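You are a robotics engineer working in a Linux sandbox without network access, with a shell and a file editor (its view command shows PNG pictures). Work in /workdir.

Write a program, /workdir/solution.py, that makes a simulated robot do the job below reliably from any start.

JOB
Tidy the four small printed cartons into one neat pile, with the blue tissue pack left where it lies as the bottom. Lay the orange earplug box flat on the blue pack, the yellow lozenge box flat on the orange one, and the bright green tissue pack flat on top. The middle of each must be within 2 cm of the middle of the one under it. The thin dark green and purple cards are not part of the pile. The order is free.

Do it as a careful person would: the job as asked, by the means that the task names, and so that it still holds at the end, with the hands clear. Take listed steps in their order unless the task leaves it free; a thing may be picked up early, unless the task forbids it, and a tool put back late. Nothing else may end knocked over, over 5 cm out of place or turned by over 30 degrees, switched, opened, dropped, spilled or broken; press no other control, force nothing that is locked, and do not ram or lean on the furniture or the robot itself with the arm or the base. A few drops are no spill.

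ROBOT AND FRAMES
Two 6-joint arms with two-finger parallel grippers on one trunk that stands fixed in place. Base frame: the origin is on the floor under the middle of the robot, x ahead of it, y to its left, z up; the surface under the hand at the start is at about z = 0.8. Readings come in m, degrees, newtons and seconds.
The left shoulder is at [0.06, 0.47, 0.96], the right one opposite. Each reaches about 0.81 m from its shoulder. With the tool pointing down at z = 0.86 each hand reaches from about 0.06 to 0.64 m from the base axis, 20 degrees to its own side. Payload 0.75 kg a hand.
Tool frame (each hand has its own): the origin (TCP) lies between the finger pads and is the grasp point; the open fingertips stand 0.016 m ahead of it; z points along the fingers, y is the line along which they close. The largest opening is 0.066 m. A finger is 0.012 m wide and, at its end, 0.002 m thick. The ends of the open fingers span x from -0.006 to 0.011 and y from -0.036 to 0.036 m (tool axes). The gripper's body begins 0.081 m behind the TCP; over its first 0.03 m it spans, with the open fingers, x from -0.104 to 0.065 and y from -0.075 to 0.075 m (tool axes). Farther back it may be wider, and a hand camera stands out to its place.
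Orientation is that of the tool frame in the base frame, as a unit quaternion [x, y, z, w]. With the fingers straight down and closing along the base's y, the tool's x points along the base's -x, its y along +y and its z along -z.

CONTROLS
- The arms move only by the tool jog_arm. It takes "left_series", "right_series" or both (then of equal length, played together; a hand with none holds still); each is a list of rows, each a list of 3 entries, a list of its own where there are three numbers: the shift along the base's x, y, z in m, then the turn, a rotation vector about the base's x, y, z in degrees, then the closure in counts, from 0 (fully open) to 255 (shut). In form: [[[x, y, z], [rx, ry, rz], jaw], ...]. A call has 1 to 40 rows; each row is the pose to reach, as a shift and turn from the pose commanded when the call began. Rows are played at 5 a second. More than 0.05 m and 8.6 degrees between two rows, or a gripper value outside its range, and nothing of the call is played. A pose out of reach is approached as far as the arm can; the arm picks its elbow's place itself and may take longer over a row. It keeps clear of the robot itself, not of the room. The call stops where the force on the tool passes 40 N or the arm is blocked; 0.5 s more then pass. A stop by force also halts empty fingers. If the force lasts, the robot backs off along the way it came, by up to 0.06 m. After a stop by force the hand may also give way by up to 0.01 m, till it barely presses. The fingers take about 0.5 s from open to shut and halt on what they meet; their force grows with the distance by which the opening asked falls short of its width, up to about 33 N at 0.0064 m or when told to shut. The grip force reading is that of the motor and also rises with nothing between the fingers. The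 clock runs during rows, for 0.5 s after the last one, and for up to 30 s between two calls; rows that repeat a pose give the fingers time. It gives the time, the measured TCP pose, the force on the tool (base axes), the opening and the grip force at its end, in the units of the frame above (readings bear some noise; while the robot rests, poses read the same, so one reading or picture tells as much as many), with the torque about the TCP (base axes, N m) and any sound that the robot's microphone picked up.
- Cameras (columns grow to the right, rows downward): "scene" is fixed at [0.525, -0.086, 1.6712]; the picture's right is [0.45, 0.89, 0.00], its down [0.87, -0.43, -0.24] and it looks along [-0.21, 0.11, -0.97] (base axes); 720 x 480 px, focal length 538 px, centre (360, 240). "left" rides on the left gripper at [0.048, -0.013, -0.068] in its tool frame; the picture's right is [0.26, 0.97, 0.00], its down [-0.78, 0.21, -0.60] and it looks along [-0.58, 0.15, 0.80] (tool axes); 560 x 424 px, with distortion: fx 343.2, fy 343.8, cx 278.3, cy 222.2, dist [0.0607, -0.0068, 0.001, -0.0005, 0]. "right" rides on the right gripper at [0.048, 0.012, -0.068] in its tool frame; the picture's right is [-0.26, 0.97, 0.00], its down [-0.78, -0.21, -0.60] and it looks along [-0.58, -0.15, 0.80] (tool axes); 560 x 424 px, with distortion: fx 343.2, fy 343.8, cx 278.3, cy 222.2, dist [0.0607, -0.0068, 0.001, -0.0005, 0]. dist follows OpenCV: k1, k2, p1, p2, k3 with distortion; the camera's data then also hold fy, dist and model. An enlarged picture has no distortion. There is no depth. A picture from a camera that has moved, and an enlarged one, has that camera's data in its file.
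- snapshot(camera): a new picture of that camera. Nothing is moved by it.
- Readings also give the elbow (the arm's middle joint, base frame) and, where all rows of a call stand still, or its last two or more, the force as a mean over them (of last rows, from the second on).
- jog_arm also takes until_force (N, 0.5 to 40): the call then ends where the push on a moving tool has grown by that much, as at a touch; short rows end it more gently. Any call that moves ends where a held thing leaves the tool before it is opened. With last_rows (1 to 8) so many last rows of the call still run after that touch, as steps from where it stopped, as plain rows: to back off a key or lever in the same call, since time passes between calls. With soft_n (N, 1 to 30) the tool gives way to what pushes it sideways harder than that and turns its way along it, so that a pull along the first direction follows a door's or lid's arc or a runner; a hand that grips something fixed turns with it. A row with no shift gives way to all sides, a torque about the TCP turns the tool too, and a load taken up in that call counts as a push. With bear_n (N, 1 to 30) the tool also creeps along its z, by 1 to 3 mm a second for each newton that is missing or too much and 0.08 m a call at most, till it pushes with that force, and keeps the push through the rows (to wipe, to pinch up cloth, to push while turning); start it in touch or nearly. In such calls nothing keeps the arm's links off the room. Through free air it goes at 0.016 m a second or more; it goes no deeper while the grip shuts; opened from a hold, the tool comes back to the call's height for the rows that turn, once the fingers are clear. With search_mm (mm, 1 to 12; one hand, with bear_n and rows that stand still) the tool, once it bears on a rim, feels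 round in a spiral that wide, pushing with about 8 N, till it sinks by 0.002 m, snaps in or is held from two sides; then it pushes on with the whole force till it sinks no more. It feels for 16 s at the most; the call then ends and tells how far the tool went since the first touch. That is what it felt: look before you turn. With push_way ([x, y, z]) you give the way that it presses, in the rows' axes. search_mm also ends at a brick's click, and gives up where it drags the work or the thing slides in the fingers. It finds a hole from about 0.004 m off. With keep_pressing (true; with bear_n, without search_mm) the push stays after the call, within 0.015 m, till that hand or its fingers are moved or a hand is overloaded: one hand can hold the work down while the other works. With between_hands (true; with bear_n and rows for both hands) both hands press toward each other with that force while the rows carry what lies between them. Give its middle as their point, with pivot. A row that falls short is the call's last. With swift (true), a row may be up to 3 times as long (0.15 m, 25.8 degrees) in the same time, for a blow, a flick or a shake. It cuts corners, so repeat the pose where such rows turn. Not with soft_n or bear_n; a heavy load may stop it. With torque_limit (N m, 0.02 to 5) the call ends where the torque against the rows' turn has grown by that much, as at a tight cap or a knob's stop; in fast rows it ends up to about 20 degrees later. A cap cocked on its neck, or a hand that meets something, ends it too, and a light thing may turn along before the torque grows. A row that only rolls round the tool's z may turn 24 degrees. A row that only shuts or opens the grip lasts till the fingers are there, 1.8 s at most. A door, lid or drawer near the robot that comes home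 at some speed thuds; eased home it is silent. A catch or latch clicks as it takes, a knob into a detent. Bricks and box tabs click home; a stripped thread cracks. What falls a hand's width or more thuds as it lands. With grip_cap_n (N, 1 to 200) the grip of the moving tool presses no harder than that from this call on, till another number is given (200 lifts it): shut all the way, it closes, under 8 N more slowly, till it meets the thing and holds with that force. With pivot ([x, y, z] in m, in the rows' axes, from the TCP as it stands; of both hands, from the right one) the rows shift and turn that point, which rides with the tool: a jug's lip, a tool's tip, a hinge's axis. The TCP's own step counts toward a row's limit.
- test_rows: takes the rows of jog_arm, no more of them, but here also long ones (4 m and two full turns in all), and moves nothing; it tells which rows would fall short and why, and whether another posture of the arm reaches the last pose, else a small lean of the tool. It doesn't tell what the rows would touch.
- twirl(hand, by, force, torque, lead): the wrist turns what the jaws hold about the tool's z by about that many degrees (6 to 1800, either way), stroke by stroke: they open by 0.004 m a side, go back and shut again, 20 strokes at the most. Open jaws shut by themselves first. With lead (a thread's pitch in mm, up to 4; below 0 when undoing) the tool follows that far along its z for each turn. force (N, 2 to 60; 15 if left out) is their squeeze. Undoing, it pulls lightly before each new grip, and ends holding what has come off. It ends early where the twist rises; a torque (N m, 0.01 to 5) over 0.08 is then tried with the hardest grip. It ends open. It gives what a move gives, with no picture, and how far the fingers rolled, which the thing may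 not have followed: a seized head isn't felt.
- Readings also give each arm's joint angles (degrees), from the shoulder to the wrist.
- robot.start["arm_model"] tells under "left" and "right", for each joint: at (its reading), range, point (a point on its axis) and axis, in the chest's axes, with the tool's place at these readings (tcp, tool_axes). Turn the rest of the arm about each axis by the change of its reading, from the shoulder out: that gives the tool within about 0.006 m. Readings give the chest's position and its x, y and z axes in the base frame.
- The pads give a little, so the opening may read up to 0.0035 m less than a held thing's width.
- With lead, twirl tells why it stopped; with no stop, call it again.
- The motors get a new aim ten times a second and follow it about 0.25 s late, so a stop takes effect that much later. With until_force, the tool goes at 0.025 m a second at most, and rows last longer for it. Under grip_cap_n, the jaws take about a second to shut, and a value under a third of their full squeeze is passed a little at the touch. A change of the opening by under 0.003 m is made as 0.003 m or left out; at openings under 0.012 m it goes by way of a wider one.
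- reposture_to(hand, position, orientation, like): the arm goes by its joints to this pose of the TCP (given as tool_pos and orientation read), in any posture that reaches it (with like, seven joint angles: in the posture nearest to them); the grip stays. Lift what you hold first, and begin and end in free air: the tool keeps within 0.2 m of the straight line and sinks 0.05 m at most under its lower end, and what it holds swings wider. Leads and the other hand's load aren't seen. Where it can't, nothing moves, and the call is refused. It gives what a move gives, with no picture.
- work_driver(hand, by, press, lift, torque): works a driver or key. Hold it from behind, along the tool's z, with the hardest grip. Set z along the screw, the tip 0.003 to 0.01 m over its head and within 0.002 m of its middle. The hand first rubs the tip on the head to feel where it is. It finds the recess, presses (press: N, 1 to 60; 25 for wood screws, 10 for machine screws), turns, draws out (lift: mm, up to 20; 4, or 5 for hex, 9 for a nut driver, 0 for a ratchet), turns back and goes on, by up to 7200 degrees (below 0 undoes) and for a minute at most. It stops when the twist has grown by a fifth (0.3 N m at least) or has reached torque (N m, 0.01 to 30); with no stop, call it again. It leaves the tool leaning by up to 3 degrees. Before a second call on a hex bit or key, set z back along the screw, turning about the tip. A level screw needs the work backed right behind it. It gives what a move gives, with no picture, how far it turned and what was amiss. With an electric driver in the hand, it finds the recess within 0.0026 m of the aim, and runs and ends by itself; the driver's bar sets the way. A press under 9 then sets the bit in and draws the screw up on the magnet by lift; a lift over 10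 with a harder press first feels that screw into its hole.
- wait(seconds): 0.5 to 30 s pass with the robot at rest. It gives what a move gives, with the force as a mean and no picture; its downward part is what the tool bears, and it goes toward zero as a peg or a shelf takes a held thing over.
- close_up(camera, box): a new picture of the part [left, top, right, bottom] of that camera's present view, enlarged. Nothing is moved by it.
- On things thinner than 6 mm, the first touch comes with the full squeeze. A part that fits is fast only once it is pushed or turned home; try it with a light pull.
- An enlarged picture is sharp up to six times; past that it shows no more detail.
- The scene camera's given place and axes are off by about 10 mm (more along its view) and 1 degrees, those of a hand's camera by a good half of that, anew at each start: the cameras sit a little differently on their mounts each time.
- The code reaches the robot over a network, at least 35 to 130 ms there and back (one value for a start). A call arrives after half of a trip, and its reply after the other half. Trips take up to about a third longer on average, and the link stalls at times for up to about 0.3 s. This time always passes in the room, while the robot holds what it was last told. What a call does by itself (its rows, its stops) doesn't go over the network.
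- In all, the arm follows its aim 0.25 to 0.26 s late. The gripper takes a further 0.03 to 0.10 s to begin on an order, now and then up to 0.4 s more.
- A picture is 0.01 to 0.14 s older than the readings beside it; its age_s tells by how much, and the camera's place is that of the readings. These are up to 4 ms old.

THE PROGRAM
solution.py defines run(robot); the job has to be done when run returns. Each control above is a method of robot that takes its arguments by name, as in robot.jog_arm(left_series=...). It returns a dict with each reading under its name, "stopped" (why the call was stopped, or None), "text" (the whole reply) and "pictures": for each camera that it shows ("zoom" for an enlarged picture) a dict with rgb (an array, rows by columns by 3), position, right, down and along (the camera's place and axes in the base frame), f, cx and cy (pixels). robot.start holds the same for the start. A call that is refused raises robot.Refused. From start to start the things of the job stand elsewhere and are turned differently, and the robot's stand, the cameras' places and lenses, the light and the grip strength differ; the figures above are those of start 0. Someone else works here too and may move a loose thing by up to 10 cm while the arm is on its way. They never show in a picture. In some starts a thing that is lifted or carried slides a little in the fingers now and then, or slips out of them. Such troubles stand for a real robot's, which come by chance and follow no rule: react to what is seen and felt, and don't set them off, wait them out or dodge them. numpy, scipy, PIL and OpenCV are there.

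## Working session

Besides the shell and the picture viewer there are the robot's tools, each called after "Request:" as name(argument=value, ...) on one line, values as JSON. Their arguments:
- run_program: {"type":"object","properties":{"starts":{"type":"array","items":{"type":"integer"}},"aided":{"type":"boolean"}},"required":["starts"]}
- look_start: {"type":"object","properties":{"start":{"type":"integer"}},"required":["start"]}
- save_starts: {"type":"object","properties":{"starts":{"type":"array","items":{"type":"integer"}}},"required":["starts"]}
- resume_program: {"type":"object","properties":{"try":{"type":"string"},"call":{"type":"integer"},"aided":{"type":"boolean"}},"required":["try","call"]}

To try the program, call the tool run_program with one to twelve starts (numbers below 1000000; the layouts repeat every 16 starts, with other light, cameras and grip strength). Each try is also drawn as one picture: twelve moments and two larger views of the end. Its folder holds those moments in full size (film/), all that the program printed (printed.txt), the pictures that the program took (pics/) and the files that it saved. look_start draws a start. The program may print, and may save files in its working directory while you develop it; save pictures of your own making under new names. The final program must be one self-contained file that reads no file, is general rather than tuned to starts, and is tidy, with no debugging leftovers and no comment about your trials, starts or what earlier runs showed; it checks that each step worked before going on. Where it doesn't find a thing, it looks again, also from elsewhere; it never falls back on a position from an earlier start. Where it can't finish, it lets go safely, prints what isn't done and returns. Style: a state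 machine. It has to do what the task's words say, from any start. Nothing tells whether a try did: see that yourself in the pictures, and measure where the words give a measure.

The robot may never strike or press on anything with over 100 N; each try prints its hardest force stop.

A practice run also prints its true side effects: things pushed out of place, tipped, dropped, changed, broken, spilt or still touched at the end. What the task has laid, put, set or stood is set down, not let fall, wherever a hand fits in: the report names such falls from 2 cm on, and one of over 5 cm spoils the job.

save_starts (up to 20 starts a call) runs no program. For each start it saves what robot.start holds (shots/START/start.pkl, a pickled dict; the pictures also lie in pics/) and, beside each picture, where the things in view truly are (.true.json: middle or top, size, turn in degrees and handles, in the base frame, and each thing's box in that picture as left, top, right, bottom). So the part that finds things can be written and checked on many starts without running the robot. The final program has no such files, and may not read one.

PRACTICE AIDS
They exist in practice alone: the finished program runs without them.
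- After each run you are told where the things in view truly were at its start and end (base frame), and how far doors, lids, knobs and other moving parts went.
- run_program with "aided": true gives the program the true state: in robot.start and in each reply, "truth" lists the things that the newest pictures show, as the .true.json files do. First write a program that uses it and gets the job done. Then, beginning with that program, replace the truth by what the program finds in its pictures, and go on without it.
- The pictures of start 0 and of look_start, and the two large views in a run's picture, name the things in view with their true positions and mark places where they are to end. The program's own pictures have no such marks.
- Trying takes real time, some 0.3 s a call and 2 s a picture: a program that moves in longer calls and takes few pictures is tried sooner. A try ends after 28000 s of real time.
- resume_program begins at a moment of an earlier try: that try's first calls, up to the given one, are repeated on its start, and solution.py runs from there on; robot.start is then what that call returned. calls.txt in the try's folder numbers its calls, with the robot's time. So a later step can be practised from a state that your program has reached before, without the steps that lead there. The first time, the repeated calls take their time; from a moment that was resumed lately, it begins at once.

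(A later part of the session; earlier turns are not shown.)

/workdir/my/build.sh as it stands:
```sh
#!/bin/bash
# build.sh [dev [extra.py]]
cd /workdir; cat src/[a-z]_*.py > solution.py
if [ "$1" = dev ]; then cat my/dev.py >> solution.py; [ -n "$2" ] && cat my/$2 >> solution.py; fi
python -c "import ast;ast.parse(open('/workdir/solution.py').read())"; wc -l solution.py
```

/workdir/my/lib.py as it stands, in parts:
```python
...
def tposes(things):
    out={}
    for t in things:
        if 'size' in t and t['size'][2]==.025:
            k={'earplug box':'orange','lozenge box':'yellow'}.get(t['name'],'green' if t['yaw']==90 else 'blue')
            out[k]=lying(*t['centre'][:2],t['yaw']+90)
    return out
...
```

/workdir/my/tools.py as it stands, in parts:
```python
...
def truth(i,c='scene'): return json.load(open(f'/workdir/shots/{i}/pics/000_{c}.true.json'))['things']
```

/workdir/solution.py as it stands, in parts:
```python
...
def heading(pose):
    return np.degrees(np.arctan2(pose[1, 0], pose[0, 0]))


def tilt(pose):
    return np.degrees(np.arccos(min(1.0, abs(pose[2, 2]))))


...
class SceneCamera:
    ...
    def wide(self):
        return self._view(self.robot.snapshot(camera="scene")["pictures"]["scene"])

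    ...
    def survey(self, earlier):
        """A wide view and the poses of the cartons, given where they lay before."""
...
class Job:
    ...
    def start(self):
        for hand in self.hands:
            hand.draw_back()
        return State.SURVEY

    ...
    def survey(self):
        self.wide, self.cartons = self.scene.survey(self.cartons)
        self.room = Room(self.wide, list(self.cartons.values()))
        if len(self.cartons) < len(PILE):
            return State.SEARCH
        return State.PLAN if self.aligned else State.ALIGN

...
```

```bash
cd /workdir && cat src/f_*.py
```

```text
# ---------------------------------------------------------------- planning

PAD = np.array([0.005, 0.0, 0.008])  # the middle of the finger pads in the tool frame
GAZE = np.array([-0.09, 0.0, 0.18])  # a point in the tool frame that the hand's camera sees well, far off
TIP_HEIGHT = 0.0055  # how far the fingertips stay above a carton's underside
BACK_OFF, LIFT = 0.05, 0.03  # the straight ways to and from a carton: along the fingers, and upward
PUSHING_WIDTH, PUSH = 0.022, 0.07  # the opening with which the fingers push a carton, and how far
HOPELESS = 60.0  # a cost at which a pose is not worth trying
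WORKING, TRAVELLING = (0.008, -0.002, 0.004), (0.025, 0.003, 0.035)  # room from things, wanted and least; from the table
DETOURS = list(itertools.product((-0.08, 0, 0.08), (-0.08, 0, 0.08), (-0.02, 0.02, 0.06, 0.12))) + [(0, 0, 0)]
REGRIP_COST = 3.5  # the cost of putting a carton down on the way, to take it anew


def gripper_balls(width):
    """Balls (x, y, z, radius in the tool frame) that wrap the fingers and the gripper's body."""
    balls = [(*point, 0.0) for side in (-1, 1) for share in (0, 0.15, 0.3, 0.5, 0.75, 1)
             for point in np.average(finger_corners(side, width).reshape(2, 4, 3), 0, (1 - share, share))]
    for side in (-1, 1):
        balls += [(0.034, side * 0.048, -0.055, 0.01), (0.054, side * 0.0135, -0.076, 0.016)]
        balls += [(side * (0.032 - 0.17 * abs(y)), y, z, 0.006) for y in np.linspace(-0.072, 0.072, 7) for z in (-0.084, -0.102)]
        balls += [(x, side * 0.018, z, 0.006) for x in (-0.108, -0.085, -0.062) for z in (-0.098, -0.132)]
    return np.array(balls + [(0, 0, z, 0.042) for z in (-0.13, -0.165, -0.2)])


def holds():
    """The ways to hold a carton across its width, as the tool's poses in the carton's frame, and their costs."""
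    poses, costs = [], []
    for pitch, along in itertools.product(range(-30, 56, 5), (0, -0.01, 0.01, -0.02, 0.02)):
        axes = tool_axes(0, pitch)
        height = TIP_HEIGHT - HALF[2] - (FINGER[:4] @ axes[2]).min()
        poses.append(frame((along - axes[0] @ PAD, 0, height), axes))
        costs.append(((pitch - 12) / 45) ** 2 + (along / 0.016) ** 2)
    return np.array(poses), np.array(costs)


def leeways(rolls=(0,), skews=(0,), sideways=(0,)):
    """Small departures from a carton's pose, either way round, and their costs."""
    poses, costs = [], []
    for half_turn, roll, skew, aside in itertools.product((0, 180), rolls, skews, sideways):
        axes = turn("z", half_turn + skew) @ turn("x", roll)
        poses.append(frame((0, aside, height_of(frame(axes=axes)) - HALF[2]), axes))
        costs.append((roll / 7) ** 2 + 1.6 * (abs(skew) / 10) ** 0.9 + (aside / 0.005) ** 2)
    return np.array(poses), np.array(costs)


RANDOM = np.random.default_rng(0)
BALLS, PUSHING_BALLS = gripper_balls(OPENING), gripper_balls(PUSHING_WIDTH)
HOLDS, HOLD_COSTS = holds()
EXACT = leeways()
PICKING = leeways((0, -5, 5, -10, 10), (0, -8, 8), (0, -0.003, 0.003))
LAYING = leeways((0, -5, 5, -10, 10, -15, 15), (0, -6, 6, -12, 12, -20, 20, -30, 30, -45, 45, -65, 65, 90))


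def shortfall(margin, wanted, least):
    """A cost that is 0 at the wanted margin, 1 at the least one, and soars beyond that."""
    share = np.maximum((wanted - margin) / (wanted - least), 0)
    return share ** 2 + 200 * np.maximum(share - 1, 0) ** 2


def backed_off(poses, distance=BACK_OFF):
    return poses @ frame((0, 0, -distance))


def raised(poses, height):
    return frame((0, 0, height)) @ poses


@dataclass(eq=False)
class Move:
    name: str  # the carton that is moved
    onto: str  # the carton that it goes on, or None for the table
    target: np.ndarray  # the pose that it is to have
    hand: Hand
    hold: np.ndarray  # the tool's pose in the carton's frame
    picking: np.ndarray  # the leeway taken at either end
    laying: np.ndarray
    cost: float
    shove: np.ndarray = None  # for a carton that is pushed instead, the way of the push in its own frame

    @property
    def half_turn(self):
        """The turn of the carton's own frame, if it is taken the other way round."""
        return frame(axes=turn("z", 180 * (self.picking[0, 0] < 0)))

    @property
    def laid(self):
        """The carton's own frame within the target's."""
        return self.laying @ self.half_turn


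class Planner:
    """Chooses grips and routes that keep the arms within their reach and clear of things."""

    def __init__(self, room, cartons, failures=()):
        """failures lists the moves that didn't work out; similar ones are shunned."""
        self.room, self.cartons, self.failures = room, cartons, failures

    def things(self, without=None):
        return self.room.low + [(pose, HALF) for name, pose in self.cartons.items() if name != without]

    def cost(self, hand, poses, things, clear=WORKING, balls=BALLS):
        """How awkward each tool pose is."""
        joints = hand.joints(poses)
        cost = (shortfall(UPPER_ARM + FOREARM - np.linalg.norm(hand.wrists(poses) - hand.shoulder, axis=1), 0.035, 0.011)
                + shortfall(175 - abs(joints[:, [3, 5]]).max(1), 25, 9) + shortfall(126 - joints[:, 4], 18, 7)
                + shortfall(joints[:, 4], 32, 16) + shortfall(81 - joints[:, 1], 10, 3) + shortfall(160 - joints[:, 2], 15, 3))
        good = cost < HOPELESS
        points, wrists, elbows = apply(poses[good], balls[:, :3]), hand.wrists(poses[good]), hand.elbows(joints[good])
        forearm = wrists[:, None] + np.linspace(0, 1, 7)[:, None] * (elbows - wrists)[:, None]
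        tall = np.minimum((gaps(points, self.room.tall) - balls[:, 3]).min(1), gaps(forearm, self.room.tall).min(1) - 0.04)
        floor = (points[..., 2] - balls[:, 3]).min(1) - TABLE
        cost[good] += (2 * shortfall(tall, 0.03, 0.008) + shortfall(floor, clear[2], 0.0005)
                       + shortfall((gaps(points, things) - balls[:, 3]).min(1), *clear[:2]))
        return cost

    def berths(self, hand, carton, leeway, things):
        """For each hold, the least cost of working at a carton with this pose, and the leeway that gives it."""
        poses = (carton @ leeway[0][None] @ HOLDS[:, None]).reshape(-1, 4, 4)
        cost = self.cost(hand, poses, things)
        good = cost < HOPELESS
        for way in (backed_off(poses[good]), raised(poses[good], LIFT)) if good.any() else ():
            cost[good] = np.maximum(cost[good], self.cost(hand, way, things))
        cost = cost.reshape(len(HOLDS), -1) + leeway[1]
        return cost.min(1), leeway[0][cost.argmin(1)]

    def _shunned(self, name, hand, holds):
        return sum(0.5 * np.exp(-(np.linalg.norm(step_between(move.hold, holds)[..., 3:], axis=-1) / 15) ** 2)
                   for move in self.failures if move.name == name and move.hand is hand)

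    def _best(self, name, onto, target, picks, lays):
        options = []
        for hand in picks:
            costs = picks[hand][0] + lays[hand][0] + HOLD_COSTS + self._shunned(name, hand, HOLDS)
            k = costs.argmin()
            options.append(Move(name, onto, target, hand, HOLDS[k], picks[hand][1][k], lays[hand][1][k], costs[k]))
        return min(options, key=lambda move: move.cost)

    def most_open(self, hands, names):
        """Which of these cartons is the safest to go near, with which hand, and the tool's pose at it."""
        options = []
        for name, hand in itertools.product(names, hands):
            pose = self.cartons[name]
            costs, leeway = self.berths(hand, pose, EXACT, self.things(name))
            k = (costs + HOLD_COSTS).argmin()
            cost = costs[k] + HOLD_COSTS[k] + shortfall(gaps(pose[:3, 3], self.room.tall), 0.2, 0.1)
            options.append((cost + RANDOM.random() * 0.3, name, hand, pose @ leeway[k] @ HOLDS[k]))
        return min(options, key=lambda option: option[0])[1:]

    def lookouts(self):
        """Places on the table which, looked at from above, show all of it that the arms can reach."""
        return [apply(self.room.edge, np.array([x, y, 0])) for y in (0.0, -0.2, 0.22) for x in (-0.29, -0.11)]

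    def vantage(self, hands, place):
        """A hand and its pose from which its camera looks at this place."""
        axes = np.array([tool_axes(yaw, pitch) for yaw in range(-90, 91, 15) for pitch in (-25, -15, -5, 5, 15)])
        poses = frames(place - axes @ GAZE, axes)
        costs = np.array([self.cost(hand, poses, self.things(), TRAVELLING) for hand in hands]) + 2 * (1 + axes[:, 2] @ GAZE / 0.2)
        which, k = np.unravel_index(costs.argmin(), costs.shape)
        return hands[which], poses[k]

    def free_spots(self, name):
        """Poses on the open table where the carton could be put down."""
        for x, y in itertools.product(np.arange(0.28, 0.56, 0.055), np.arange(-0.18, 0.19, 0.06)):
            place = np.array([[x, y, TABLE + HALF[2]]])
            if self.room.within(place[0], 0.07) and gaps(place, self.things(name) + self.room.tall)[0] > 0.065:
                yield from (lying(x, y, yaw) for yaw in (0, 45, -45))

    def move(self, hands, name, onto):
        """The next move toward having a carton lie on another one; onto None only clears it away."""
        things = self.things(name)
        picks = {hand: self.berths(hand, self.cartons[name], PICKING, things) for hand in hands}
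        options = []
        if onto:
            target = raised(self.cartons[onto], THICKNESS)
            lays = {hand: self.berths(hand, target, LAYING, things) for hand in hands}
            options.append(self._best(name, onto, target, picks, lays))
            if options[0].cost < REGRIP_COST + 1:
                return options[0]
        for spot in self.free_spots(name):
            stops = {hand: self.berths(hand, spot, EXACT, things) for hand in hands}
            options.append(self._best(name, None, spot, picks, stops))
            options[-1].cost += apart(spot, self.cartons[name])
            if onto:
                options[-1].cost += REGRIP_COST + self._best(name, onto, target, stops, lays).cost
        return min(options, key=lambda move: move.cost, default=None)

    def push(self, hands, name):
        """A push with the fingertips that tips a standing carton over, or slides a hemmed-in one clear."""
        pose, things, options = self.cartons[name], self.things(name), []
        standing, points = tilt(pose) > 70, apply(pose, SKIN)
        for side, axis in itertools.product((-1, 1), (2,) if standing else (0, 1)):
            yaw = np.degrees(np.arctan2(side * pose[1, axis], side * pose[0, axis]))
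            way = turn("z", yaw)[:, 0]
            tip = pose[:3, 3] + way * (((points - pose[:3, 3]) @ way).min() - 0.012) + standing * (height_of(pose) - 0.014) * UP
            lane = points + np.linspace(0.02, PUSH + standing * height_of(pose), 6)[:, None, None] * way
            squeeze = gaps(lane, things + self.room.tall).min() - min(gaps(points, things).min(), 0)
            if squeeze < -0.003 or not self.room.within(lane, 0.0).all():
                continue
            for hand, pitch in itertools.product(hands, (5, 20, 35, 50)):
                axes = tool_axes(yaw, pitch)
                start = frame(tip - axes @ FINGER[0], axes)
                path, hold = line(start, shifted(start, PUSH * way), 0.01), np.linalg.inv(pose) @ start
                cost = (self.cost(hand, np.array([start, backed_off(start)]), self.things()).max()
                        + self.cost(hand, np.r_[path, backed_off(path[-1:], 0.03)], things, balls=PUSHING_BALLS).max()
                        + ((pitch - 25) / 30) ** 2 + shortfall(gaps(lane[-1], things + self.room.tall).min(), 0.04, -0.01))
                options.append(Move(name, None, pose, hand, hold, np.eye(4), np.eye(4),
                                    cost + self._shunned(name, hand, hold), PUSH * way @ pose[:3, :3]))
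        return min(options, key=lambda move: move.cost, default=None)

    def put_aside(self, hand, name, in_hand):
        """The handiest free pose on the table for a carton that is in the hand."""
        spots = np.array([spot @ leeway for spot in self.free_spots(name) for leeway in EXACT[0]])
        poses = spots @ np.linalg.inv(in_hand)
        costs = self.cost(hand, poses, self.things(name), (0.008, -0.002, 0.002))
        return spots[np.argmin(costs + 0.05 * effort(step_between(hand.pose, poses), 0.028))]

    def route(self, hand, goal, carried=None, in_hand=None):
        """Closely spaced tool poses on the least awkward of many ways to the goal."""
        balls, things = BALLS, self.things(carried) + [PLATFORM]
        if carried:
            points = apply(in_hand, np.array(list(itertools.product((-1, -0.5, 0, 0.5, 1), (-1, 0, 1), (-1, 1)))) * HALF)
            balls = np.r_[BALLS, np.c_[points, np.zeros(len(points))]]
        ends = [np.array([raised(pose, rise) for rise in (0, 0.03, 0.07)]) for pose in (hand.pose, goal)]
        outs, intos = (np.c_[hand.wrists(poses), hand.joints(poses)[:, 3:]] for poses in ends)
        ways = np.array([(outs[0], out, (outs[0] + intos[0]) / 2 + (*detour, 0, 0, 0), into, intos[0])
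                         for out, into, detour in itertools.product(outs, intos, DETOURS)])
        paths = sweep(hand, ways, (2, 14, 14, 2))
        rows = effort(step_between(paths[:, :-1].reshape(-1, 4, 4), paths[:, 1:].reshape(-1, 4, 4)), 0.028).reshape(len(ways), -1)
        costs = self.cost(hand, paths.reshape(-1, 4, 4), things, TRAVELLING, balls).reshape(len(ways), -1)
        toll = 0.1
        if carried:
            toll = toll + 3 * (paths[:, 1:, 2, 3] - TABLE) + 0.5 * ~self.room.within(paths[:, 1:, :3, 3], 0.04)
        best = np.argmin(((costs[:, 1:] + toll) * rows).sum(1))
        if costs[best].max() > HOPELESS + max(costs[best, 0], costs[best, -1]):
            raise Trouble(f"there is no clear way for the {hand.name} arm")
        path = sweep(hand, ways[best][None], (20, 150, 150, 20))[0]
        progress = np.cumsum(effort(step_between(path[:-1], path[1:]), 0.02 if carried else 0.028))
        return path[1:][np.searchsorted(progress, np.linspace(0, progress[-1], int(progress[-1]) + 2)[1:])]


def sweep(arm, ways, counts):
    """Tool poses along ways whose corners give the wrist's place and its three angles, which keeps the wrist from flipping."""
    legs = [np.linspace(ways[:, leg], ways[:, leg + 1], count, endpoint=False, axis=1) for leg, count in enumerate(counts)]
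    points = np.concatenate(legs + [ways[:, -1:]], axis=1).reshape(-1, 6)
    return arm.poses(np.c_[arm.arm_joints(points[:, :3]), points[:, 3:]]).reshape(len(ways), -1, 4, 4)
```

```bash
cd /workdir && cat src/g_*.py; cat my/lib.py my/an.py my/q.py my/tools.py my/t_scene.py
```

```text
# ---------------------------------------------------------------- the job

GRIP_FORCE = 8.0
CENTRED = 0.012  # a carton that lies farther off the middle of the one under it is laid again
MAX_TROUBLES, MAX_MOVES = 14, 24
ROUGH = (0.008, 0.008, 0.006, 4, 4, 4)  # how well a carton's pose is known at a hand's first look, and at later ones
FINE = (0.003, 0.003, 0.003, 2, 2, 2)
IN_FINGERS = (0.006, 0.002, 0.006, 1.5, 6, 1.5)  # how far it may have slid between the fingers, in the tool frame


class State(Enum):
    START = auto()
    PARK = auto()
    SURVEY = auto()
    SEARCH = auto()
    ALIGN = auto()
    PLAN = auto()
    SIGHT_BASE = auto()
    APPROACH = auto()
    PUSH = auto()
    GRASP = auto()
    CARRY = auto()
    SET_DOWN = auto()
    RELEASE = auto()
    RECOVER = auto()
    PUT_ASIDE = auto()
    GIVE_UP = auto()
    END = auto()


def lies_on(upper, lower):
    return apart(upper, lower) < CENTRED and level_of(upper) == level_of(lower) + 1 and tilt(upper) < FLAT


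def hover(pose, distance=BACK_OFF):
    return raised(backed_off(pose, distance), 0.012)


class Job:
    def __init__(self, robot):
        self.robot = robot
        self.hands = [Hand(robot, name) for name in HANDS]
        self.scene = SceneCamera(robot)
        self.room, self.aligned = None, False
        self.cartons = {}  # poses by colour, as the last survey showed them
        self.prints = {}  # the cartons' printed faces, by colour
        self.move = None  # the move that is under way
        self.source = self.target = None  # its carton's poses at either end, as the hand's camera showed them
        self.in_hand = None  # that carton's pose in the tool frame while it is held
        self.failures = []  # the moves that didn't work out
        self.troubles = []  # the states in which something went wrong
        self.moves = 0

    def run(self):
        state = State.START
        while state is not State.END:
            try:
                state = getattr(self, state.name.lower())()
            except (Trouble, self.robot.Refused) as trouble:
                print(f"{state.name}: {trouble}")
                self.troubles.append(state)
                if state is State.GIVE_UP:
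                    return
                state = State.RECOVER if len(self.troubles) < MAX_TROUBLES else State.GIVE_UP

    # ---- states

    def start(self):
        for hand in self.hands:
            hand.draw_back()
        return State.SURVEY

    def park(self):
        for hand in self.hands:
            if apart(hand.pose, hand.park) > 0.04:
                self._travel(hand, hand.park)
        return State.SURVEY

    def survey(self):
        """With both arms out of sight, finds the cartons; this also shows whether the last move has worked."""
        wide = self.scene.wide()
        self.cartons, self.prints = self.scene.survey(wide, self.cartons, self.move and self.move.name, self.room)
        self.room, self.move = Room(wide, list(self.cartons.values())), None
        if len(self.cartons) < len(PILE):
            return State.SEARCH
        return State.PLAN if self.aligned else State.ALIGN

    def search(self):
        """Looks over the table with the hands' cameras for what the scene camera doesn't show."""
        for spot in self._planner().lookouts():
            hand, vantage = self._planner().vantage(self.hands, spot)
            self._travel(hand, vantage)
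            view = hand.look()
            for name in set(PILE) - set(self.cartons):
                found = locate(view, lambda place: view, name, 0, self._planner().things(), self.room.allows)
                if found:
                    self.cartons[name], self.prints[name] = found
            self._travel(hand, hand.park)
            if len(self.cartons) == len(PILE):
                return State.PLAN if self.aligned else State.ALIGN
        if State.SEARCH in self.troubles:
            return State.GIVE_UP
        raise Trouble("not in sight: " + ", ".join(name for name in PILE if name not in self.cartons))

    def align(self):
        """Looks at the most open carton from close by, to learn how far the scene camera's places are off."""
        name, hand, grip = self._planner().most_open(self.hands, self.prints)
        before = self.cartons[name]
        self._travel(hand, hover(grip, 0.07))
        seen, tip = self._sight(hand, name, before, ROUGH, 0.06), hand.pose[:3, 3]
        self._travel(hand, hand.park)
        again = CartonFit(self.scene.wide(), name).near(before, FINE)
        if not again.sound or apart(again.pose, before) > 0.005:
            raise Trouble(f"the {name} carton has been moved")
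        upright = Rotation.align_vectors(before[:3, 2], seen[:3, 2])[0]
        offset = (tip + upright.apply(seen[:3, 3] - tip) - before[:3, 3]) * (1, 1, 0)
        self.scene.correction += offset
        self.cartons = {name: shifted(pose, offset) for name, pose in self.cartons.items()}
        self.aligned = True
        return State.SURVEY

    def plan(self):
        if not self._todo():
            offsets = (f"{1000 * apart(self.cartons[a], self.cartons[b]):.0f}" for a, b in zip(PILE, PILE[1:]))
            print(f"The pile is complete; its cartons lie {', '.join(offsets)} mm off each other's middles.")
            return State.END
        self.move = next((move for move in self._choices() if move and move.cost < HOPELESS), None)
        self.moves += 1
        if self.move is None or self.moves > MAX_MOVES:
            print("There is no good way to go on.")
            return State.GIVE_UP
        self.target = self.move.target
        return State.SIGHT_BASE if self.move.onto else State.APPROACH

    def sight_base(self):
        """Measures the top of the pile with the empty hand, from the posture in which it will lay the carton."""
        move, hand, base = self.move, self.move.hand, self.cartons[self.move.onto]
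        self._travel(hand, hover(base @ move.laying @ move.hold))
        base = self._sight(hand, move.onto, base, ROUGH, 0.028)
        hand.settle(hand.within_reach(hover(base @ move.laying @ move.hold, 0.04)), within=0.004)
        self.target = self._sight(hand, move.onto, base, FINE, 0.01) @ frame(THICKNESS * UP)
        return State.APPROACH

    def approach(self):
        """Brings the open fingers to the carton, looking at it anew on the way."""
        move, hand, pose = self.move, self.move.hand, self.cartons[self.move.name]
        grip = move.picking @ move.hold
        self._travel(hand, hover(pose @ grip))
        pose = self._sight(hand, move.name, pose, ROUGH, 0.028)
        for distance in (0.045, 0.025):
            hand.settle(hand.within_reach(backed_off(pose @ grip, distance)), 0.012)
            pose = self._sight(hand, move.name, pose, FINE, 0.01)
        goal = hand.within_reach(pose @ grip)
        hand.go(goal, 0.008)
        if (goal[:3, 3] - hand.pose[:3, 3]) @ goal[:3, 2] > 0.009:
            raise Trouble(f"the fingers don't get down beside the {move.name} carton")
        hand.settle(goal, 0.008, 0.0025, 2)
        self.source = pose
        return State.GRASP if move.shove is None else State.PUSH

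    def push(self):
        hand = self.move.hand
        hand.set_jaw(round(255 * (1 - PUSHING_WIDTH / OPENING)), grip_cap_n=GRIP_FORCE)
        hand.go(shifted(hand.pose, self.source[:3, :3] @ self.move.shove), 0.006)
        hand.go(hand.within_reach(raised(backed_off(hand.pose, 0.03), 0.02)), 0.01)
        self._let_go(hand)
        return State.PARK

    def grasp(self):
        hand = self.move.hand
        hand.set_jaw(255, grip_cap_n=GRIP_FORCE)
        self.in_hand = np.linalg.inv(self.move.half_turn @ self.move.hold)
        self._check_hold()
        hand.go(hand.within_reach(raised(hand.pose, LIFT)), 0.01)
        self._measure_hold()
        return State.CARRY

    def carry(self):
        move = self.move
        self._carry_over(self.target @ move.laid)
        if move.onto and self.scene.has_moved(move.onto, self.cartons[move.onto], self.room):
            raise Trouble(f"the {move.onto} carton has been moved")
        return State.SET_DOWN

    def set_down(self):
        self._lower(self.target @ self.move.laid, 0.007 if self.move.onto else 0.018)
        self.cartons[self.move.name] = self.move.target @ self.move.laid
        return State.RELEASE

    def release(self):
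        self._let_go(self.move.hand)
        return State.PARK

    def recover(self):
        if self._holds():
            if self.troubles[-1] is not State.PUT_ASIDE:
                return State.PUT_ASIDE
            self._feel_down(TABLE - 0.02)
        if self.move and self.move not in self.failures:
            self.failures.append(self.move)
        for hand in self.hands:
            if hand.jaw or hand.pose[2, 3] < TABLE + 0.13:
                self._let_go(hand)
        return State.PARK if self.room else State.START

    def put_aside(self):
        """Sets the held carton down on the open table."""
        hand, name = self.move.hand, self.move.name
        self.failures.append(self.move)
        hand.go(hand.within_reach(raised(hand.pose, LIFT)), 0.01)
        self._measure_hold()
        spot = self._planner().put_aside(hand, name, self.in_hand)
        self._carry_over(spot)
        self._lower(spot, 0.018)
        self.cartons[name] = spot
        return State.RELEASE

    def give_up(self):
        print("Not done: " + ", ".join(f"the {name} carton isn't on the pile" for name in self._todo()) + ".")
        if self._holds():
            self._feel_down(TABLE - 0.02)
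        for hand in self.hands:
            if hand.jaw or hand.pose[2, 3] < TABLE + 0.13:
                self._let_go(hand)
        return State.END

    # ---- steps that the states share

    def _planner(self):
        return Planner(self.room, self.cartons, self.failures)

    def _todo(self):
        """The cartons that are not yet piled, the lowest first."""
        for count, (lower, upper) in enumerate(zip(PILE, PILE[1:]), 1):
            if not (lower in self.cartons and upper in self.cartons and lies_on(self.cartons[upper], self.cartons[lower])):
                return PILE[count:]
        return ()

    def _choices(self):
        """Moves that bring the job on, the best kind first: pile a carton, push it free, or clear away another one."""
        planner, todo, poses = self._planner(), self._todo(), self.cartons
        name, onto = todo[0], PILE[PILE.index(todo[0]) - 1]
        misplaced = [other for other in todo if tilt(poses[other]) > FLAT or level_of(poses[other]) > 0]
        if misplaced:
            name, onto = max(misplaced, key=lambda other: poses[other][2, 3]), None
        yield planner.move(self.hands, name, onto)
        if level_of(poses[name]) == 0:
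            yield planner.push(self.hands, name)
        for other in todo:
            if other != name and other in self.prints:
                yield planner.move(self.hands, other, None)

    def _travel(self, hand, goal):
        carried = self.move.name if self.in_hand is not None and hand is self.move.hand else None
        hand.follow(self._planner().route(hand, goal, carried, self.in_hand))
        hand.settle(goal, within=0.005, tries=2)

    def _sight(self, hand, name, expected, spread, tolerance):
        """A carton's pose as the hand's camera shows it, if it still lies about where it is expected."""
        fit = CartonFit(hand.look(), name, faces=self.prints.get(name, ()))
        sighting = fit.near(expected, spread)
        if sighting.match < 0.95:
            guesses = [frame((*place[:2], expected[2, 3]), expected[:3, :3]) for place in fit.patches(expected[2, 3] + HALF[2])]
            guesses = [expected] + [guess for guess in guesses if apart(guess, expected) < tolerance + 0.03][:2]
            sighting = max([sighting] + [fit.near(guess, 1.6 * np.array(spread)) for guess in guesses],
                           key=lambda option: option.merit)
        change = step_between(expected, sighting.pose)
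        if sighting.match < 0.75 or np.linalg.norm(change[:2]) > tolerance or np.linalg.norm(change[3:]) > 18:
            raise Trouble(f"the {name} carton isn't seen where it lay")
        top = [face for face in fit.faces if face[0][2]]
        self.prints[name] = top + [face for face in read_print(fit.view, sighting.pose) if not (top and face[0][2])]
        return sighting.pose

    def _holds(self):
        return self.in_hand is not None and abs(self.move.hand.width - 2 * HALF[1]) < 0.006

    def _check_hold(self):
        if not self._holds():
            raise Trouble(f"the {self.move.name} carton isn't between the fingers")

    def _measure_hold(self):
        """Looks how the carton sits between the fingers; where the picture doesn't tell, it is taken to sit as before."""
        hand = self.move.hand
        self._check_hold()
        view = hand.look()
        view.pose = hand.mount
        fit = CartonFit(view, self.move.name, faces=self.prints[self.move.name])
        sighting = max((fit.near(shifted(self.in_hand, -sink * hand.pose[2, :3]), IN_FINGERS) for sink in (0, 0.012)),
                       key=lambda option: option.match)
        if sighting.match > 0.6:
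            self.in_hand = sighting.pose

    def _carry_over(self, place):
        hand = self.move.hand
        self._travel(hand, hand.within_reach(raised(place @ np.linalg.inv(self.in_hand), LIFT)))
        self._measure_hold()

    def _lower(self, place, doubt):
        """Lowers the held carton till it rests in this pose, whose height is known to within doubt."""
        hand = self.move.hand
        hand.settle(hand.within_reach(raised(place @ np.linalg.inv(self.in_hand), doubt + 0.004)), 0.008, tries=3)
        self._measure_hold()
        height = (place @ np.linalg.inv(self.in_hand))[2, 3]
        if not self._feel_down(height - doubt):
            raise Trouble(f"nothing bears the {self.move.name} carton")
        if hand.pose[2, 3] > height + doubt + 0.013:
            raise Trouble(f"something is in the way of the {self.move.name} carton")

    def _feel_down(self, lowest):
        """Goes down in small steps and tells whether the hand was held up before it reached this height."""
        hand, lag = self.move.hand, 0.0
        while lag < 0.0045 and hand.pose[2, 3] > lowest:
            before = hand.pose[2, 3]
            hand.go(raised(hand.pose, -0.002))
            self._check_hold()
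            lag = max(0.0, lag + 0.0016 - (before - hand.pose[2, 3]))
        return lag >= 0.0045

    def _let_go(self, hand):
        self.in_hand = None
        hand.set_jaw(0)
        if hand.width < OPENING - 0.004:
            hand.set_jaw(0)
        hand.go(backed_off(hand.pose), 0.01)
        hand.go(hand.within_reach(raised(hand.pose, 0.02)))


def run(robot):
    Job(robot).run()
import sys,glob; sys.path.insert(0,'/workdir/my')
from tools import *
for _f in sorted(glob.glob('/workdir/src/[a-z]_*.py')): exec(compile(open(_f).read(),_f,'exec'))
def tposes(things):
    out={}
    for t in things:
        if 'size' in t and t['size'][2]==.025:
            k={'earplug box':'orange','lozenge box':'yellow'}.get(t['name'],'green' if t['yaw']==90 else 'blue')
            out[k]=lying(*t['centre'][:2],t['yaw']+90)
    return out
def draw(im,v,pose,col=(255,0,255),faces=()):
    f=CartonFit.__new__(CartonFit); f.view=v; f.faces=[(n,Outline(*r)) for n,*r in faces]; o=f.outline(pose)
    for p,pr in zip(v.project(apply(pose,o.points[:,0])),o.printed):
        if abs(p).max()<5000: cv2.circle(im,tuple(np.round(p*16).astype(int)),20,(0,255,0) if pr else col,-1,cv2.LINE_AA,4)
def tool_of(r,h): return frame(r[h+'_tool_pos'],Rot.from_quat(r[h+'_orientation']).as_matrix())
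MM=np.array([1e3,1e3,1e3,1,1,1])
def tool_angles(pose): return Rotation.from_matrix(pose[:3,:3]@DOWN).as_euler("ZYX",degrees=True)*(1,-1,1)
def rotvec(axes): return Rotation.from_matrix(axes).as_rotvec(degrees=True)
from lib import *
import sys
def load(run):
    d=sorted(glob.glob(f'/workdir/runs/*{run}'))[-1] if not run.startswith('/') else run
    return pickle.load(open(d+'/log.pkl','rb'))
def pic(e):
    p=list(e['pics'].values())[0]; return dict(p,rgb=cv2.imdecode(p['rgb'],1))
def f6(v): return '['+' '.join('%.1f'%x for x in v*MM)+']'
def pz(p): return '(%.3f %.3f %.3f h%.0f t%.1f)'%(*p[:3,3],heading(p),tilt(p))
def dump(L,lo=0,hi=10**9,kinds=('near','survey','follow','state','look')):
    for e in L:
        if not lo<=e['n']<=hi or e['kind'] not in kinds: continue
        h=f"{e['n']:3d} {e['state'][:6]:6s} "
        k=e['kind']
        if k=='near': print(h,'near d',f6(step_between(e['prior'],e['pose'])),'sup %.2f seen %.2f prn %.2f fill %.2f cov %.2f'%(e['support'],e['seen'],e.get('printed',0),e['fill'],e['cover']))
        if k=='survey': print(h,' '.join(n[0]+pz(p) for n,p in e['cartons'].items()))
        if k=='follow': print(h,'move',e['hand'][0],e['rows'],'err',f6(step_between(e['goal'],e['pose'])),'z %.4f'%e['pose'][2,3],'F',e['force'])
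        if k=='look': print(h,'look',e['hand'][0],'ms %.2f'%e['ms'],pz(e['tool']))
        if k=='state' and e['state'] in('plan','align'): 
            m=e['move']; print(h,'corr',e['corr'].round(3),m and (m['name'],m['onto'],m['hand'],'p%.0f'%tool_angles(m['hold'])[1],'c%.1f'%m['cost']))
def overlays(L,ns,path='a.png',cols=3,scale=.8):
    ims=[]
    for n in ns:
        c=[e for e in L if e['n']==n and e['kind']=='call'][0]
        v=View(pic(c)); im=gam(v.rgb.clip(0,255),.8).copy()
        for e in L:
            if e['n']==n and e['kind']=='near': v.pose=e['cam']; draw(im,v,e['prior'],(0,255,255)); draw(im,v,e['pose'],faces=e.get('faces',()))
        if c['state']=='survey':
            e=[e for e in L if e['n']>=n and e['kind']=='survey'][0]; v.pose=shifted(View(pic(c)).pose,e['corr'])
            for p in e['cartons'].values(): draw(im,v,p)
        cv2.putText(im,f"{n} {c['state']}",(5,20),0,.6,(255,255,255),2); ims.append(im)
    grid(ims,cols,path,scale)
if __name__=='__main__':
    L=load(sys.argv[1]); a=sys.argv[2:]
    if a and a[0]=='pic': overlays(L,[int(x) for x in a[1:]])
    else: dump(L,*[int(x) for x in a[:2]],**({'kinds':a[2].split(',')} if len(a)>2 else {}))
from an import *
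L=load(sys.argv[1]); lo,hi=map(int,sys.argv[2:4]); h=sys.argv[4]
for e in L:
    if e['kind']=='call' and lo<=e['n']<=hi:
        r=e['reply']; s=''
        if h+'_tool_pos' in r: T=tool_of(r,h); s='tcp %s w %.4f gf %.1f'%(T[:3,3].round(4),r[h+'_grip_width'],r[h+'_grip_force'])
        if e['pics'] or r.get('stopped') or 'all' in sys.argv:
            print(e['n'],e['state'][:6],e['name'][:4],'t%.1f'%e['t'],s,r.get('stopped') or '',r.get('sound',''),'|',' '.join('%s%s y%.0f t%s'%(t['name'][:3],np.round(t['centre'],3),t['yaw'],t.get('tilt')) for t in e['truth']) if e['pics'] else '')
import pickle, numpy as np, cv2, glob, json
from PIL import Image
from scipy.spatial.transform import Rotation as Rot
np.set_printoptions(precision=4,suppress=True,linewidth=160)
def grid(ims,cols,path,scale=1.0):
    ims=[cv2.resize(i,None,fx=scale,fy=scale,interpolation=cv2.INTER_AREA) if scale!=1 else i for i in ims]
    h=max(i.shape[0] for i in ims); w=max(i.shape[1] for i in ims)
    rows=-(-len(ims)//cols); out=np.zeros((rows*h,cols*w,3),np.uint8)
    for k,i in enumerate(ims): out[k//cols*h:k//cols*h+i.shape[0],k%cols*w:k%cols*w+i.shape[1]]=i
    Image.fromarray(out).save(path)
def gam(a,g=0.5): return (255*(a/255.)**g).astype(np.uint8)
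def proj(p,X):
    X=np.atleast_2d(X)-p['position']; z=X@p['along']; x=X@p['right']/z; y=X@p['down']/z
    if 'dist' in p:
        k1,k2,p1,p2,k3=p['dist']; r=x*x+y*y; g=1+k1*r+k2*r*r
        x,y=x*g+2*p1*x*y+p2*(r+2*x*x), y*g+p1*(r+2*y*y)+2*p2*x*y
    return np.c_[p['f']*x+p['cx'],p.get('fy',p['f'])*y+p['cy']]
def ray(p,uv):
    K=np.array([[p['f'],0,p['cx']],[0,p.get('fy',p['f']),p['cy']],[0,0,1.]])
    xy=cv2.undistortPoints(np.array(uv,float).reshape(-1,1,2),K,np.array(p.get('dist',np.zeros(5)),float)).reshape(-1,2)
    return xy[:,:1]*p['right']+xy[:,1:]*p['down']+p['along']
def onplane(p,uv,ax,v):
    d=ray(p,uv); return p['position']+d*((v-p['position'][ax])/d[:,ax])[:,None]
def start(i): return pickle.load(open(f'/workdir/shots/{i}/start.pkl','rb'))
def truth(i,c='scene'): return json.load(open(f'/workdir/shots/{i}/pics/000_{c}.true.json'))['things']
from lib import *
import time
ims=[];S=[];t0=time.time()
for i in range(56):
    s=start(i); v=View(s['pictures']['scene']); T=tposes(truth(i)); errs={}
    for name in T:
        fit=CartonFit(v,name)
        ps=[p for p in fit.patches(.82) if .2<p[0]<.7 and abs(p[1])<.33][:3]
        c=[fit.resting(p,TABLE,RESTS[0]) for p in ps]
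        if not c: print(i,name,'none'); continue
        b=max(c,key=lambda s:s.merit); errs[name]=((b.pose[:2,3]-T[name][:2,3])*1000,(heading(b.pose)-heading(T[name])+90)%180-90,b)
    med=np.median([e[0] for e in errs.values()],0)
    for name,(e,y,b) in errs.items():
        bad=np.linalg.norm(e-med)>9 or abs(y)>4
        S.append([b.support,b.seen,b.fill,b.cover,np.linalg.norm(e-med),abs(y),*abs(med)])
        if bad or not b.sound:
            print(i,name,np.round(e-med,1),round(y,1),np.round([b.support,b.seen,b.fill,b.cover],2),b.sound)
            im=v.rgb.astype(np.uint8); u=v.project(T[name][:3,3]).astype(int); im=cv2.resize(cv2.getRectSubPix(im,(101,101),tuple(map(float,u))),None,fx=2.5,fy=2.5)
            v2=View(s['pictures']['scene']); v2.centre=(v.centre-u+50.5)*2.5-.5; v2.f*=2.5; draw(im,v2,b.pose); ims.append(im)
print(np.percentile(S,[2,10,50,90,98],axis=0),(time.time()-t0)/56)
grid(ims[:24],6,'/workdir/my/a.png')
```

```bash
cd /workdir && my/build.sh dev && python -m pyflakes solution.py 2>&1 | head -20; cd my && cat > t_smoke.py <<'E'
from lib import *
import time
class R:
    Refused=KeyError
    def __init__(s,i): s.start=start(i)
    def snapshot(s,camera): return s.start
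    def close_up(s,camera,box):
        p=dict(s.start['pictures']['scene']); l,t,r,b=box; k=720/(r-l)
        p['rgb']=cv2.resize(p['rgb'][t:b,l:r],None,fx=k,fy=k,interpolation=cv2.INTER_CUBIC); p['f']*=k; p['cx']=(p['cx']-l+.5)*k-.5; p['cy']=(p['cy']-t+.5)*k-.5
        return dict(pictures=dict(zoom=p))
for i in (0,4,5):
    t=time.time(); sc=SceneCamera(R(i)); c,p=sc.survey(sc.wide(),{},None,None)
    print(i,time.time()-t,{n:(q[:3,3].round(3),round(heading(q)),round(tilt(q))) for n,q in c.items()})
    print({n:(q[:3,3].round(3),round(heading(q))) for n,q in tposes(truth(i)).items()})
E
python t_smoke.py
```

```text
1445 solution.py
python3.13: No module named pyflakes
0 10.848498821258545 {'blue': (array([0.486, 0.048, 0.811]), 20, 0), 'orange': (array([ 0.597, -0.051,  0.813]), -180, 0), 'yellow': (array([0.44 , 0.132, 0.813]), 179, 0), 'green': (array([ 0.405, -0.056,  0.813]), -1, 0)}
{'orange': (array([ 0.58 , -0.063,  0.812]), 180), 'blue': (array([0.47 , 0.032, 0.812]), 21), 'yellow': (array([0.423, 0.115, 0.812]), 180), 'green': (array([ 0.393, -0.072,  0.812]), 180)}
4 7.814279794692993 {'blue': (array([0.559, 0.146, 0.811]), 45, 0), 'orange': (array([ 0.325, -0.034,  0.812]), 1, 0), 'yellow': (array([0.398, 0.205, 0.813]), 1, 0), 'green': (array([0.397, 0.047, 0.813]), 0, 0)}
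{'orange': (array([ 0.325, -0.035,  0.812]), 180), 'blue': (array([0.562, 0.143, 0.812]), -135), 'yellow': (array([0.402, 0.204, 0.812]), 180), 'green': (array([0.399, 0.046, 0.812]), 180)}
5 10.583300590515137 {'blue': (array([0.499, 0.05 , 0.813]), 97, 0), 'orange': (array([ 0.537, -0.216,  0.815]), 0, 0), 'yellow': (array([0.635, 0.108, 0.813]), 1, 0)}
{'orange': (array([ 0.522, -0.207,  0.812]), 180), 'blue': (array([0.485, 0.058, 0.812]), 98), 'yellow': (array([0.62 , 0.118, 0.812]), 180), 'green': (array([ 0.386, -0.112,  0.812]), 180)}
```

Request:
run_program(starts=[1,2,4,5,8,9,10,11,12,13,14,15], aided=true)

```text
start 1: the program ran to its end; ended at 418 s after 348 calls; force stops 0; side effects: none; picture: runs/012_start1/film.png
truly, at the start (base frame, m): earplug box middle [0.406, -0.158, 0.812], turned 90.0 degrees; tissue pack middle [0.57, 0.061, 0.812], turned -58.0 degrees; lozenge box middle [0.436, 0.087, 0.812], turned 90.0 degrees; tissue pack middle [0.319, -0.005, 0.812], turned 90.0 degrees; calculator plus key middle [0.341, 0.279, 0.824], slid to -0.0 (shut 0.0, open 0.002); calculator minus key middle [0.373, 0.279, 0.824], slid to -0.0 (shut 0.0, open 0.002); calculator times key middle [0.405, 0.279, 0.824], slid to -0.0 (shut 0.0, open 0.002); calculator divide key middle [0.437, 0.279, 0.824], slid to -0.0 (shut 0.0, open 0.002); calculator equals key middle [0.341, 0.313, 0.824], slid to -0.0 (shut 0.0, open 0.002); calculator three key middle [0.373, 0.313, 0.824], slid to -0.0 (shut 0.0, open 0.002); calculator six key middle [0.405, 0.313, 0.824], slid to -0.0 (shut 0.0, open 0.002); calculator nine key middle [0.437, 0.313, 0.824], slid to -0.0 (shut 0.0, open 0.002); calculator zero key middle [0.341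, 0.347, 0.824], slid to -0.0 (shut 0.0, open 0.002); calculator two key middle [0.373, 0.347, 0.824], slid to -0.0 (shut 0.0, open 0.002); arcade game left button middle [0.385, -0.37, 0.882], slid to -0.0 (shut 0.0, open 0.003); calculator middle [0.42, 0.33, 0.811], turned -90.0 degrees
truly, at the end (base frame, m): earplug box middle [0.568, 0.06, 0.837], turned 122.0 degrees; tissue pack middle [0.571, 0.062, 0.812], turned -58.0 degrees; lozenge box middle [0.57, 0.061, 0.862], turned 125.0 degrees; tissue pack middle [0.571, 0.06, 0.887], turned 125.0 degrees; calculator plus key middle [0.341, 0.279, 0.824], slid to -0.0 (shut 0.0, open 0.002); calculator equals key middle [0.341, 0.313, 0.824], slid to -0.0 (shut 0.0, open 0.002); calculator zero key middle [0.341, 0.347, 0.824], slid to -0.0 (shut 0.0, open 0.002); calculator clear key middle [0.341, 0.381, 0.824], slid to -0.0 (shut 0.0, open 0.002); calculator minus key middle [0.373, 0.279, 0.824], slid to -0.0 (shut 0.0, open 0.002); calculator three key middle [0.373, 0.313, 0.824], slid to -0.0 (shut 0.0, open 0.002); calculator two key middle [0.373, 0.347, 0.824], slid to -0.0 (shut 0.0, open 0.002); arcade game left button middle [0.385, -0.37, 0.882], slid to -0.0 (shut 0.0, open 0.003); calculator one key middle [0.373, 0.381, 0.824], slid to -0.0 (shut 0.0, open 0.002); calculator times key middle [0.405, 0.279, 0.824], slid to -0.0 (shut 0.0, open 0.002); arcade game right button middle [0.385, -0.415, 0.882], slid to -0.0 (shut 0.0, open 0.003); calculator six key middle [0.405, 0.313, 0.824], slid to -0.0 (shut 0.0, open 0.002)
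truly, parts that move: calculator plus key slides from 0 (shut) to 2 (open) mm: -0 at the start, -0 to -0 on the way, -0 at the end; calculator minus key slides from 0 (shut) to 2 (open) mm: -0 at the start, -0 to -0 on the way, -0 at the end; calculator times key slides from 0 (shut) to 2 (open) mm: -0 at the start, -0 to -0 on the way, -0 at the end; calculator divide key slides from 0 (shut) to 2 (open) mm: -0 at the start, -0 to -0 on the way, -0 at the end; calculator equals key slides from 0 (shut) to 2 (open) mm: -0 at the start, -0 to -0 on the way, -0 at the end; calculator three key slides from 0 (shut) to 2 (open) mm: -0 at the start, -0 to -0 on the way, -0 at the end; calculator six key slides from 0 (shut) to 2 (open) mm: -0 at the start, -0 to -0 on the way, -0 at the end; calculator nine key slides from 0 (shut) to 2 (open) mm: -0 at the start, -0 to -0 on the way, -0 at the end
SET_DOWN: nothing bears the yellow carton
APPROACH: the fingers don't get down beside the green carton
CARRY: the right arm was stopped: stopped in row 10 (right hand): the held thing left the tool; the commanded pose is now the measured one
SET_DOWN: nothing bears the green carton
The pile is complete; its cartons lie 2, 2, 2 mm off each other's middles.

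start 2: the program ran to its end; ended at 189 s after 150 calls; force stops 0; side effects: none; picture: runs/012_start2/film.png
truly, at the start (base frame, m): earplug box middle [0.346, -0.192, 0.812], turned 90.0 degrees; tissue pack middle [0.48, -0.014, 0.812], turned -1.0 degrees; lozenge box middle [0.34, 0.169, 0.812], turned 90.0 degrees; tissue pack middle [0.371, -0.109, 0.812], turned 90.0 degrees; arcade game left button middle [0.335, -0.37, 0.882], slid to -0.0 (shut 0.0, open 0.003); arcade game right button middle [0.335, -0.415, 0.882], slid to -0.0 (shut 0.0, open 0.003); arcade game middle [0.425, -0.47, 1.013], turned -90.0 degrees; calculator plus key middle [0.291, 0.279, 0.824], slid to -0.0 (shut 0.0, open 0.002); calculator minus key middle [0.323, 0.279, 0.824], slid to -0.0 (shut 0.0, open 0.002); calculator equals key middle [0.291, 0.313, 0.824], slid to -0.0 (shut 0.0, open 0.002); calculator three key middle [0.323, 0.313, 0.824], slid to -0.0 (shut 0.0, open 0.002); calculator zero key middle [0.291, 0.347, 0.824], slid to -0.0 (shut 0.0, open 0.002); calculator two key middle [0.323, 0.347, 0.824], slid to -0.0 (shut 0.0, open 0.002); calculator middle [0.37, 0.33, 0.811], turned -90.0 degrees; calculator five key middle [0.355, 0.347, 0.824], slid to -0.0 (shut 0.0, open 0.002); calculator clear key middle [0.291, 0.381, 0.824], slid to -0.0 (shut 0.0, open 0.002)
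truly, at the end (base frame, m): earplug box middle [0.482, -0.014, 0.837], turned 179.0 degrees; tissue pack middle [0.481, -0.013, 0.812], turned -1.0 degrees; lozenge box middle [0.479, -0.013, 0.862], turned -1.0 degrees; tissue pack middle [0.477, -0.015, 0.887], turned 179.0 degrees; calculator plus key middle [0.291, 0.279, 0.824], slid to -0.0 (shut 0.0, open 0.002); arcade game left button middle [0.335, -0.37, 0.882], slid to -0.0 (shut 0.0, open 0.003); arcade game right button middle [0.335, -0.415, 0.882], slid to -0.0 (shut 0.0, open 0.003); arcade game start button middle [0.335, -0.49, 0.882], slid to -0.0 (shut 0.0, open 0.003); calculator middle [0.37, 0.33, 0.811], turned -90.0 degrees
truly, parts that move: arcade game left button slides from 0 (shut) to 3 (open) mm: -0 at the start, -0 to -0 on the way, -0 at the end; arcade game right button slides from 0 (shut) to 3 (open) mm: -0 at the start, -0 to -0 on the way, -0 at the end; calculator plus key slides from 0 (shut) to 2 (open) mm: -0 at the start, -0 to -0 on the way, -0 at the end; calculator minus key slides from 0 (shut) to 2 (open) mm: -0 at the start, -0 to -0 on the way, -0 at the end; calculator equals key slides from 0 (shut) to 2 (open) mm: -0 at the start, -0 to -0 on the way, -0 at the end; calculator three key slides from 0 (shut) to 2 (open) mm: -0 at the start, -0 to -0 on the way, -0 at the end; calculator zero key slides from 0 (shut) to 2 (open) mm: -0 at the start, -0 to -0 on the way, -0 at the end; calculator two key slides from 0 (shut) to 2 (open) mm: -0 at the start, -0 to -0 on the way, -0 at the end
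The pile is complete; its cartons lie 2, 3, 1 mm off each other's middles.

start 4: the program ran to its end; ended at 208 s after 146 calls; force stops 0; side effects: none; picture: runs/012_start4/film.png
truly, at the start (base frame, m): earplug box middle [0.325, -0.035, 0.812], turned 90.0 degrees; tissue pack middle [0.562, 0.143, 0.812], turned 135.0 degrees; lozenge box middle [0.402, 0.204, 0.812], turned 90.0 degrees; tissue pack middle [0.399, 0.046, 0.812], turned 90.0 degrees; calculator divide key middle [0.387, 0.329, 0.824], slid to -0.0 (shut 0.0, open 0.002); calculator nine key middle [0.387, 0.363, 0.824], slid to -0.0 (shut 0.0, open 0.002); calculator eight key middle [0.387, 0.397, 0.824], slid to -0.0 (shut 0.0, open 0.002); calculator times key middle [0.355, 0.329, 0.824], slid to -0.0 (shut 0.0, open 0.002); calculator six key middle [0.355, 0.363, 0.824], slid to -0.0 (shut 0.0, open 0.002); calculator seven key middle [0.387, 0.431, 0.824], slid to -0.0 (shut 0.0, open 0.002); calculator middle [0.37, 0.38, 0.811], turned -90.0 degrees; calculator minus key middle [0.323, 0.329, 0.824], slid to -0.0 (shut 0.0, open 0.002); calculator three key middle [0.323, 0.363, 0.824], slid to -0.0 (shut 0.0, open 0.002); calculator plus key middle [0.291, 0.329, 0.824], slid to -0.0 (shut 0.0, open 0.002); calculator equals key middle [0.291, 0.363, 0.824], slid to -0.0 (shut 0.0, open 0.002); arcade game left button middle [0.335, -0.32, 0.882], slid to -0.0 (shut 0.0, open 0.003)
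truly, at the end (base frame, m): earplug box middle [0.566, 0.141, 0.837], turned 135.0 degrees; tissue pack middle [0.563, 0.142, 0.812], turned 134.0 degrees; lozenge box middle [0.566, 0.142, 0.862], turned 135.0 degrees; tissue pack middle [0.566, 0.141, 0.887], turned 135.0 degrees; calculator plus key middle [0.291, 0.329, 0.824], slid to -0.0 (shut 0.0, open 0.002); calculator equals key middle [0.291, 0.363, 0.824], slid to -0.0 (shut 0.0, open 0.002); calculator minus key middle [0.323, 0.329, 0.824], slid to -0.0 (shut 0.0, open 0.002); calculator three key middle [0.323, 0.363, 0.824], slid to -0.0 (shut 0.0, open 0.002); calculator times key middle [0.355, 0.329, 0.824], slid to -0.0 (shut 0.0, open 0.002); calculator six key middle [0.355, 0.363, 0.824], slid to -0.0 (shut 0.0, open 0.002); calculator middle [0.37, 0.38, 0.811], turned -90.0 degrees; calculator divide key middle [0.387, 0.329, 0.824], slid to -0.0 (shut 0.0, open 0.002); calculator nine key middle [0.387, 0.363, 0.824], slid to -0.0 (shut 0.0, open 0.002)
truly, parts that move: calculator divide key slides from 0 (shut) to 2 (open) mm: -0 at the start, -0 to -0 on the way, -0 at the end; calculator nine key slides from 0 (shut) to 2 (open) mm: -0 at the start, -0 to -0 on the way, -0 at the end; calculator eight key slides from 0 (shut) to 2 (open) mm: -0 at the start, -0 to -0 on the way, -0 at the end; calculator times key slides from 0 (shut) to 2 (open) mm: -0 at the start, -0 to -0 on the way, -0 at the end; calculator six key slides from 0 (shut) to 2 (open) mm: -0 at the start, -0 to -0 on the way, -0 at the end; calculator seven key slides from 0 (shut) to 2 (open) mm: -0 at the start, -0 to -0 on the way, -0 at the end; calculator minus key slides from 0 (shut) to 2 (open) mm: -0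 at the start, -0 to -0 on the way, -0 at the end; calculator three key slides from 0 (shut) to 2 (open) mm: -0 at the start, -0 to -0 on the way, -0 at the end
The pile is complete; its cartons lie 3, 1, 1 mm off each other's middles.

start 5: the program ran to its end; ended at 646 s after 325 calls; force stops 0; side effects: none; picture: runs/012_start5/film.png
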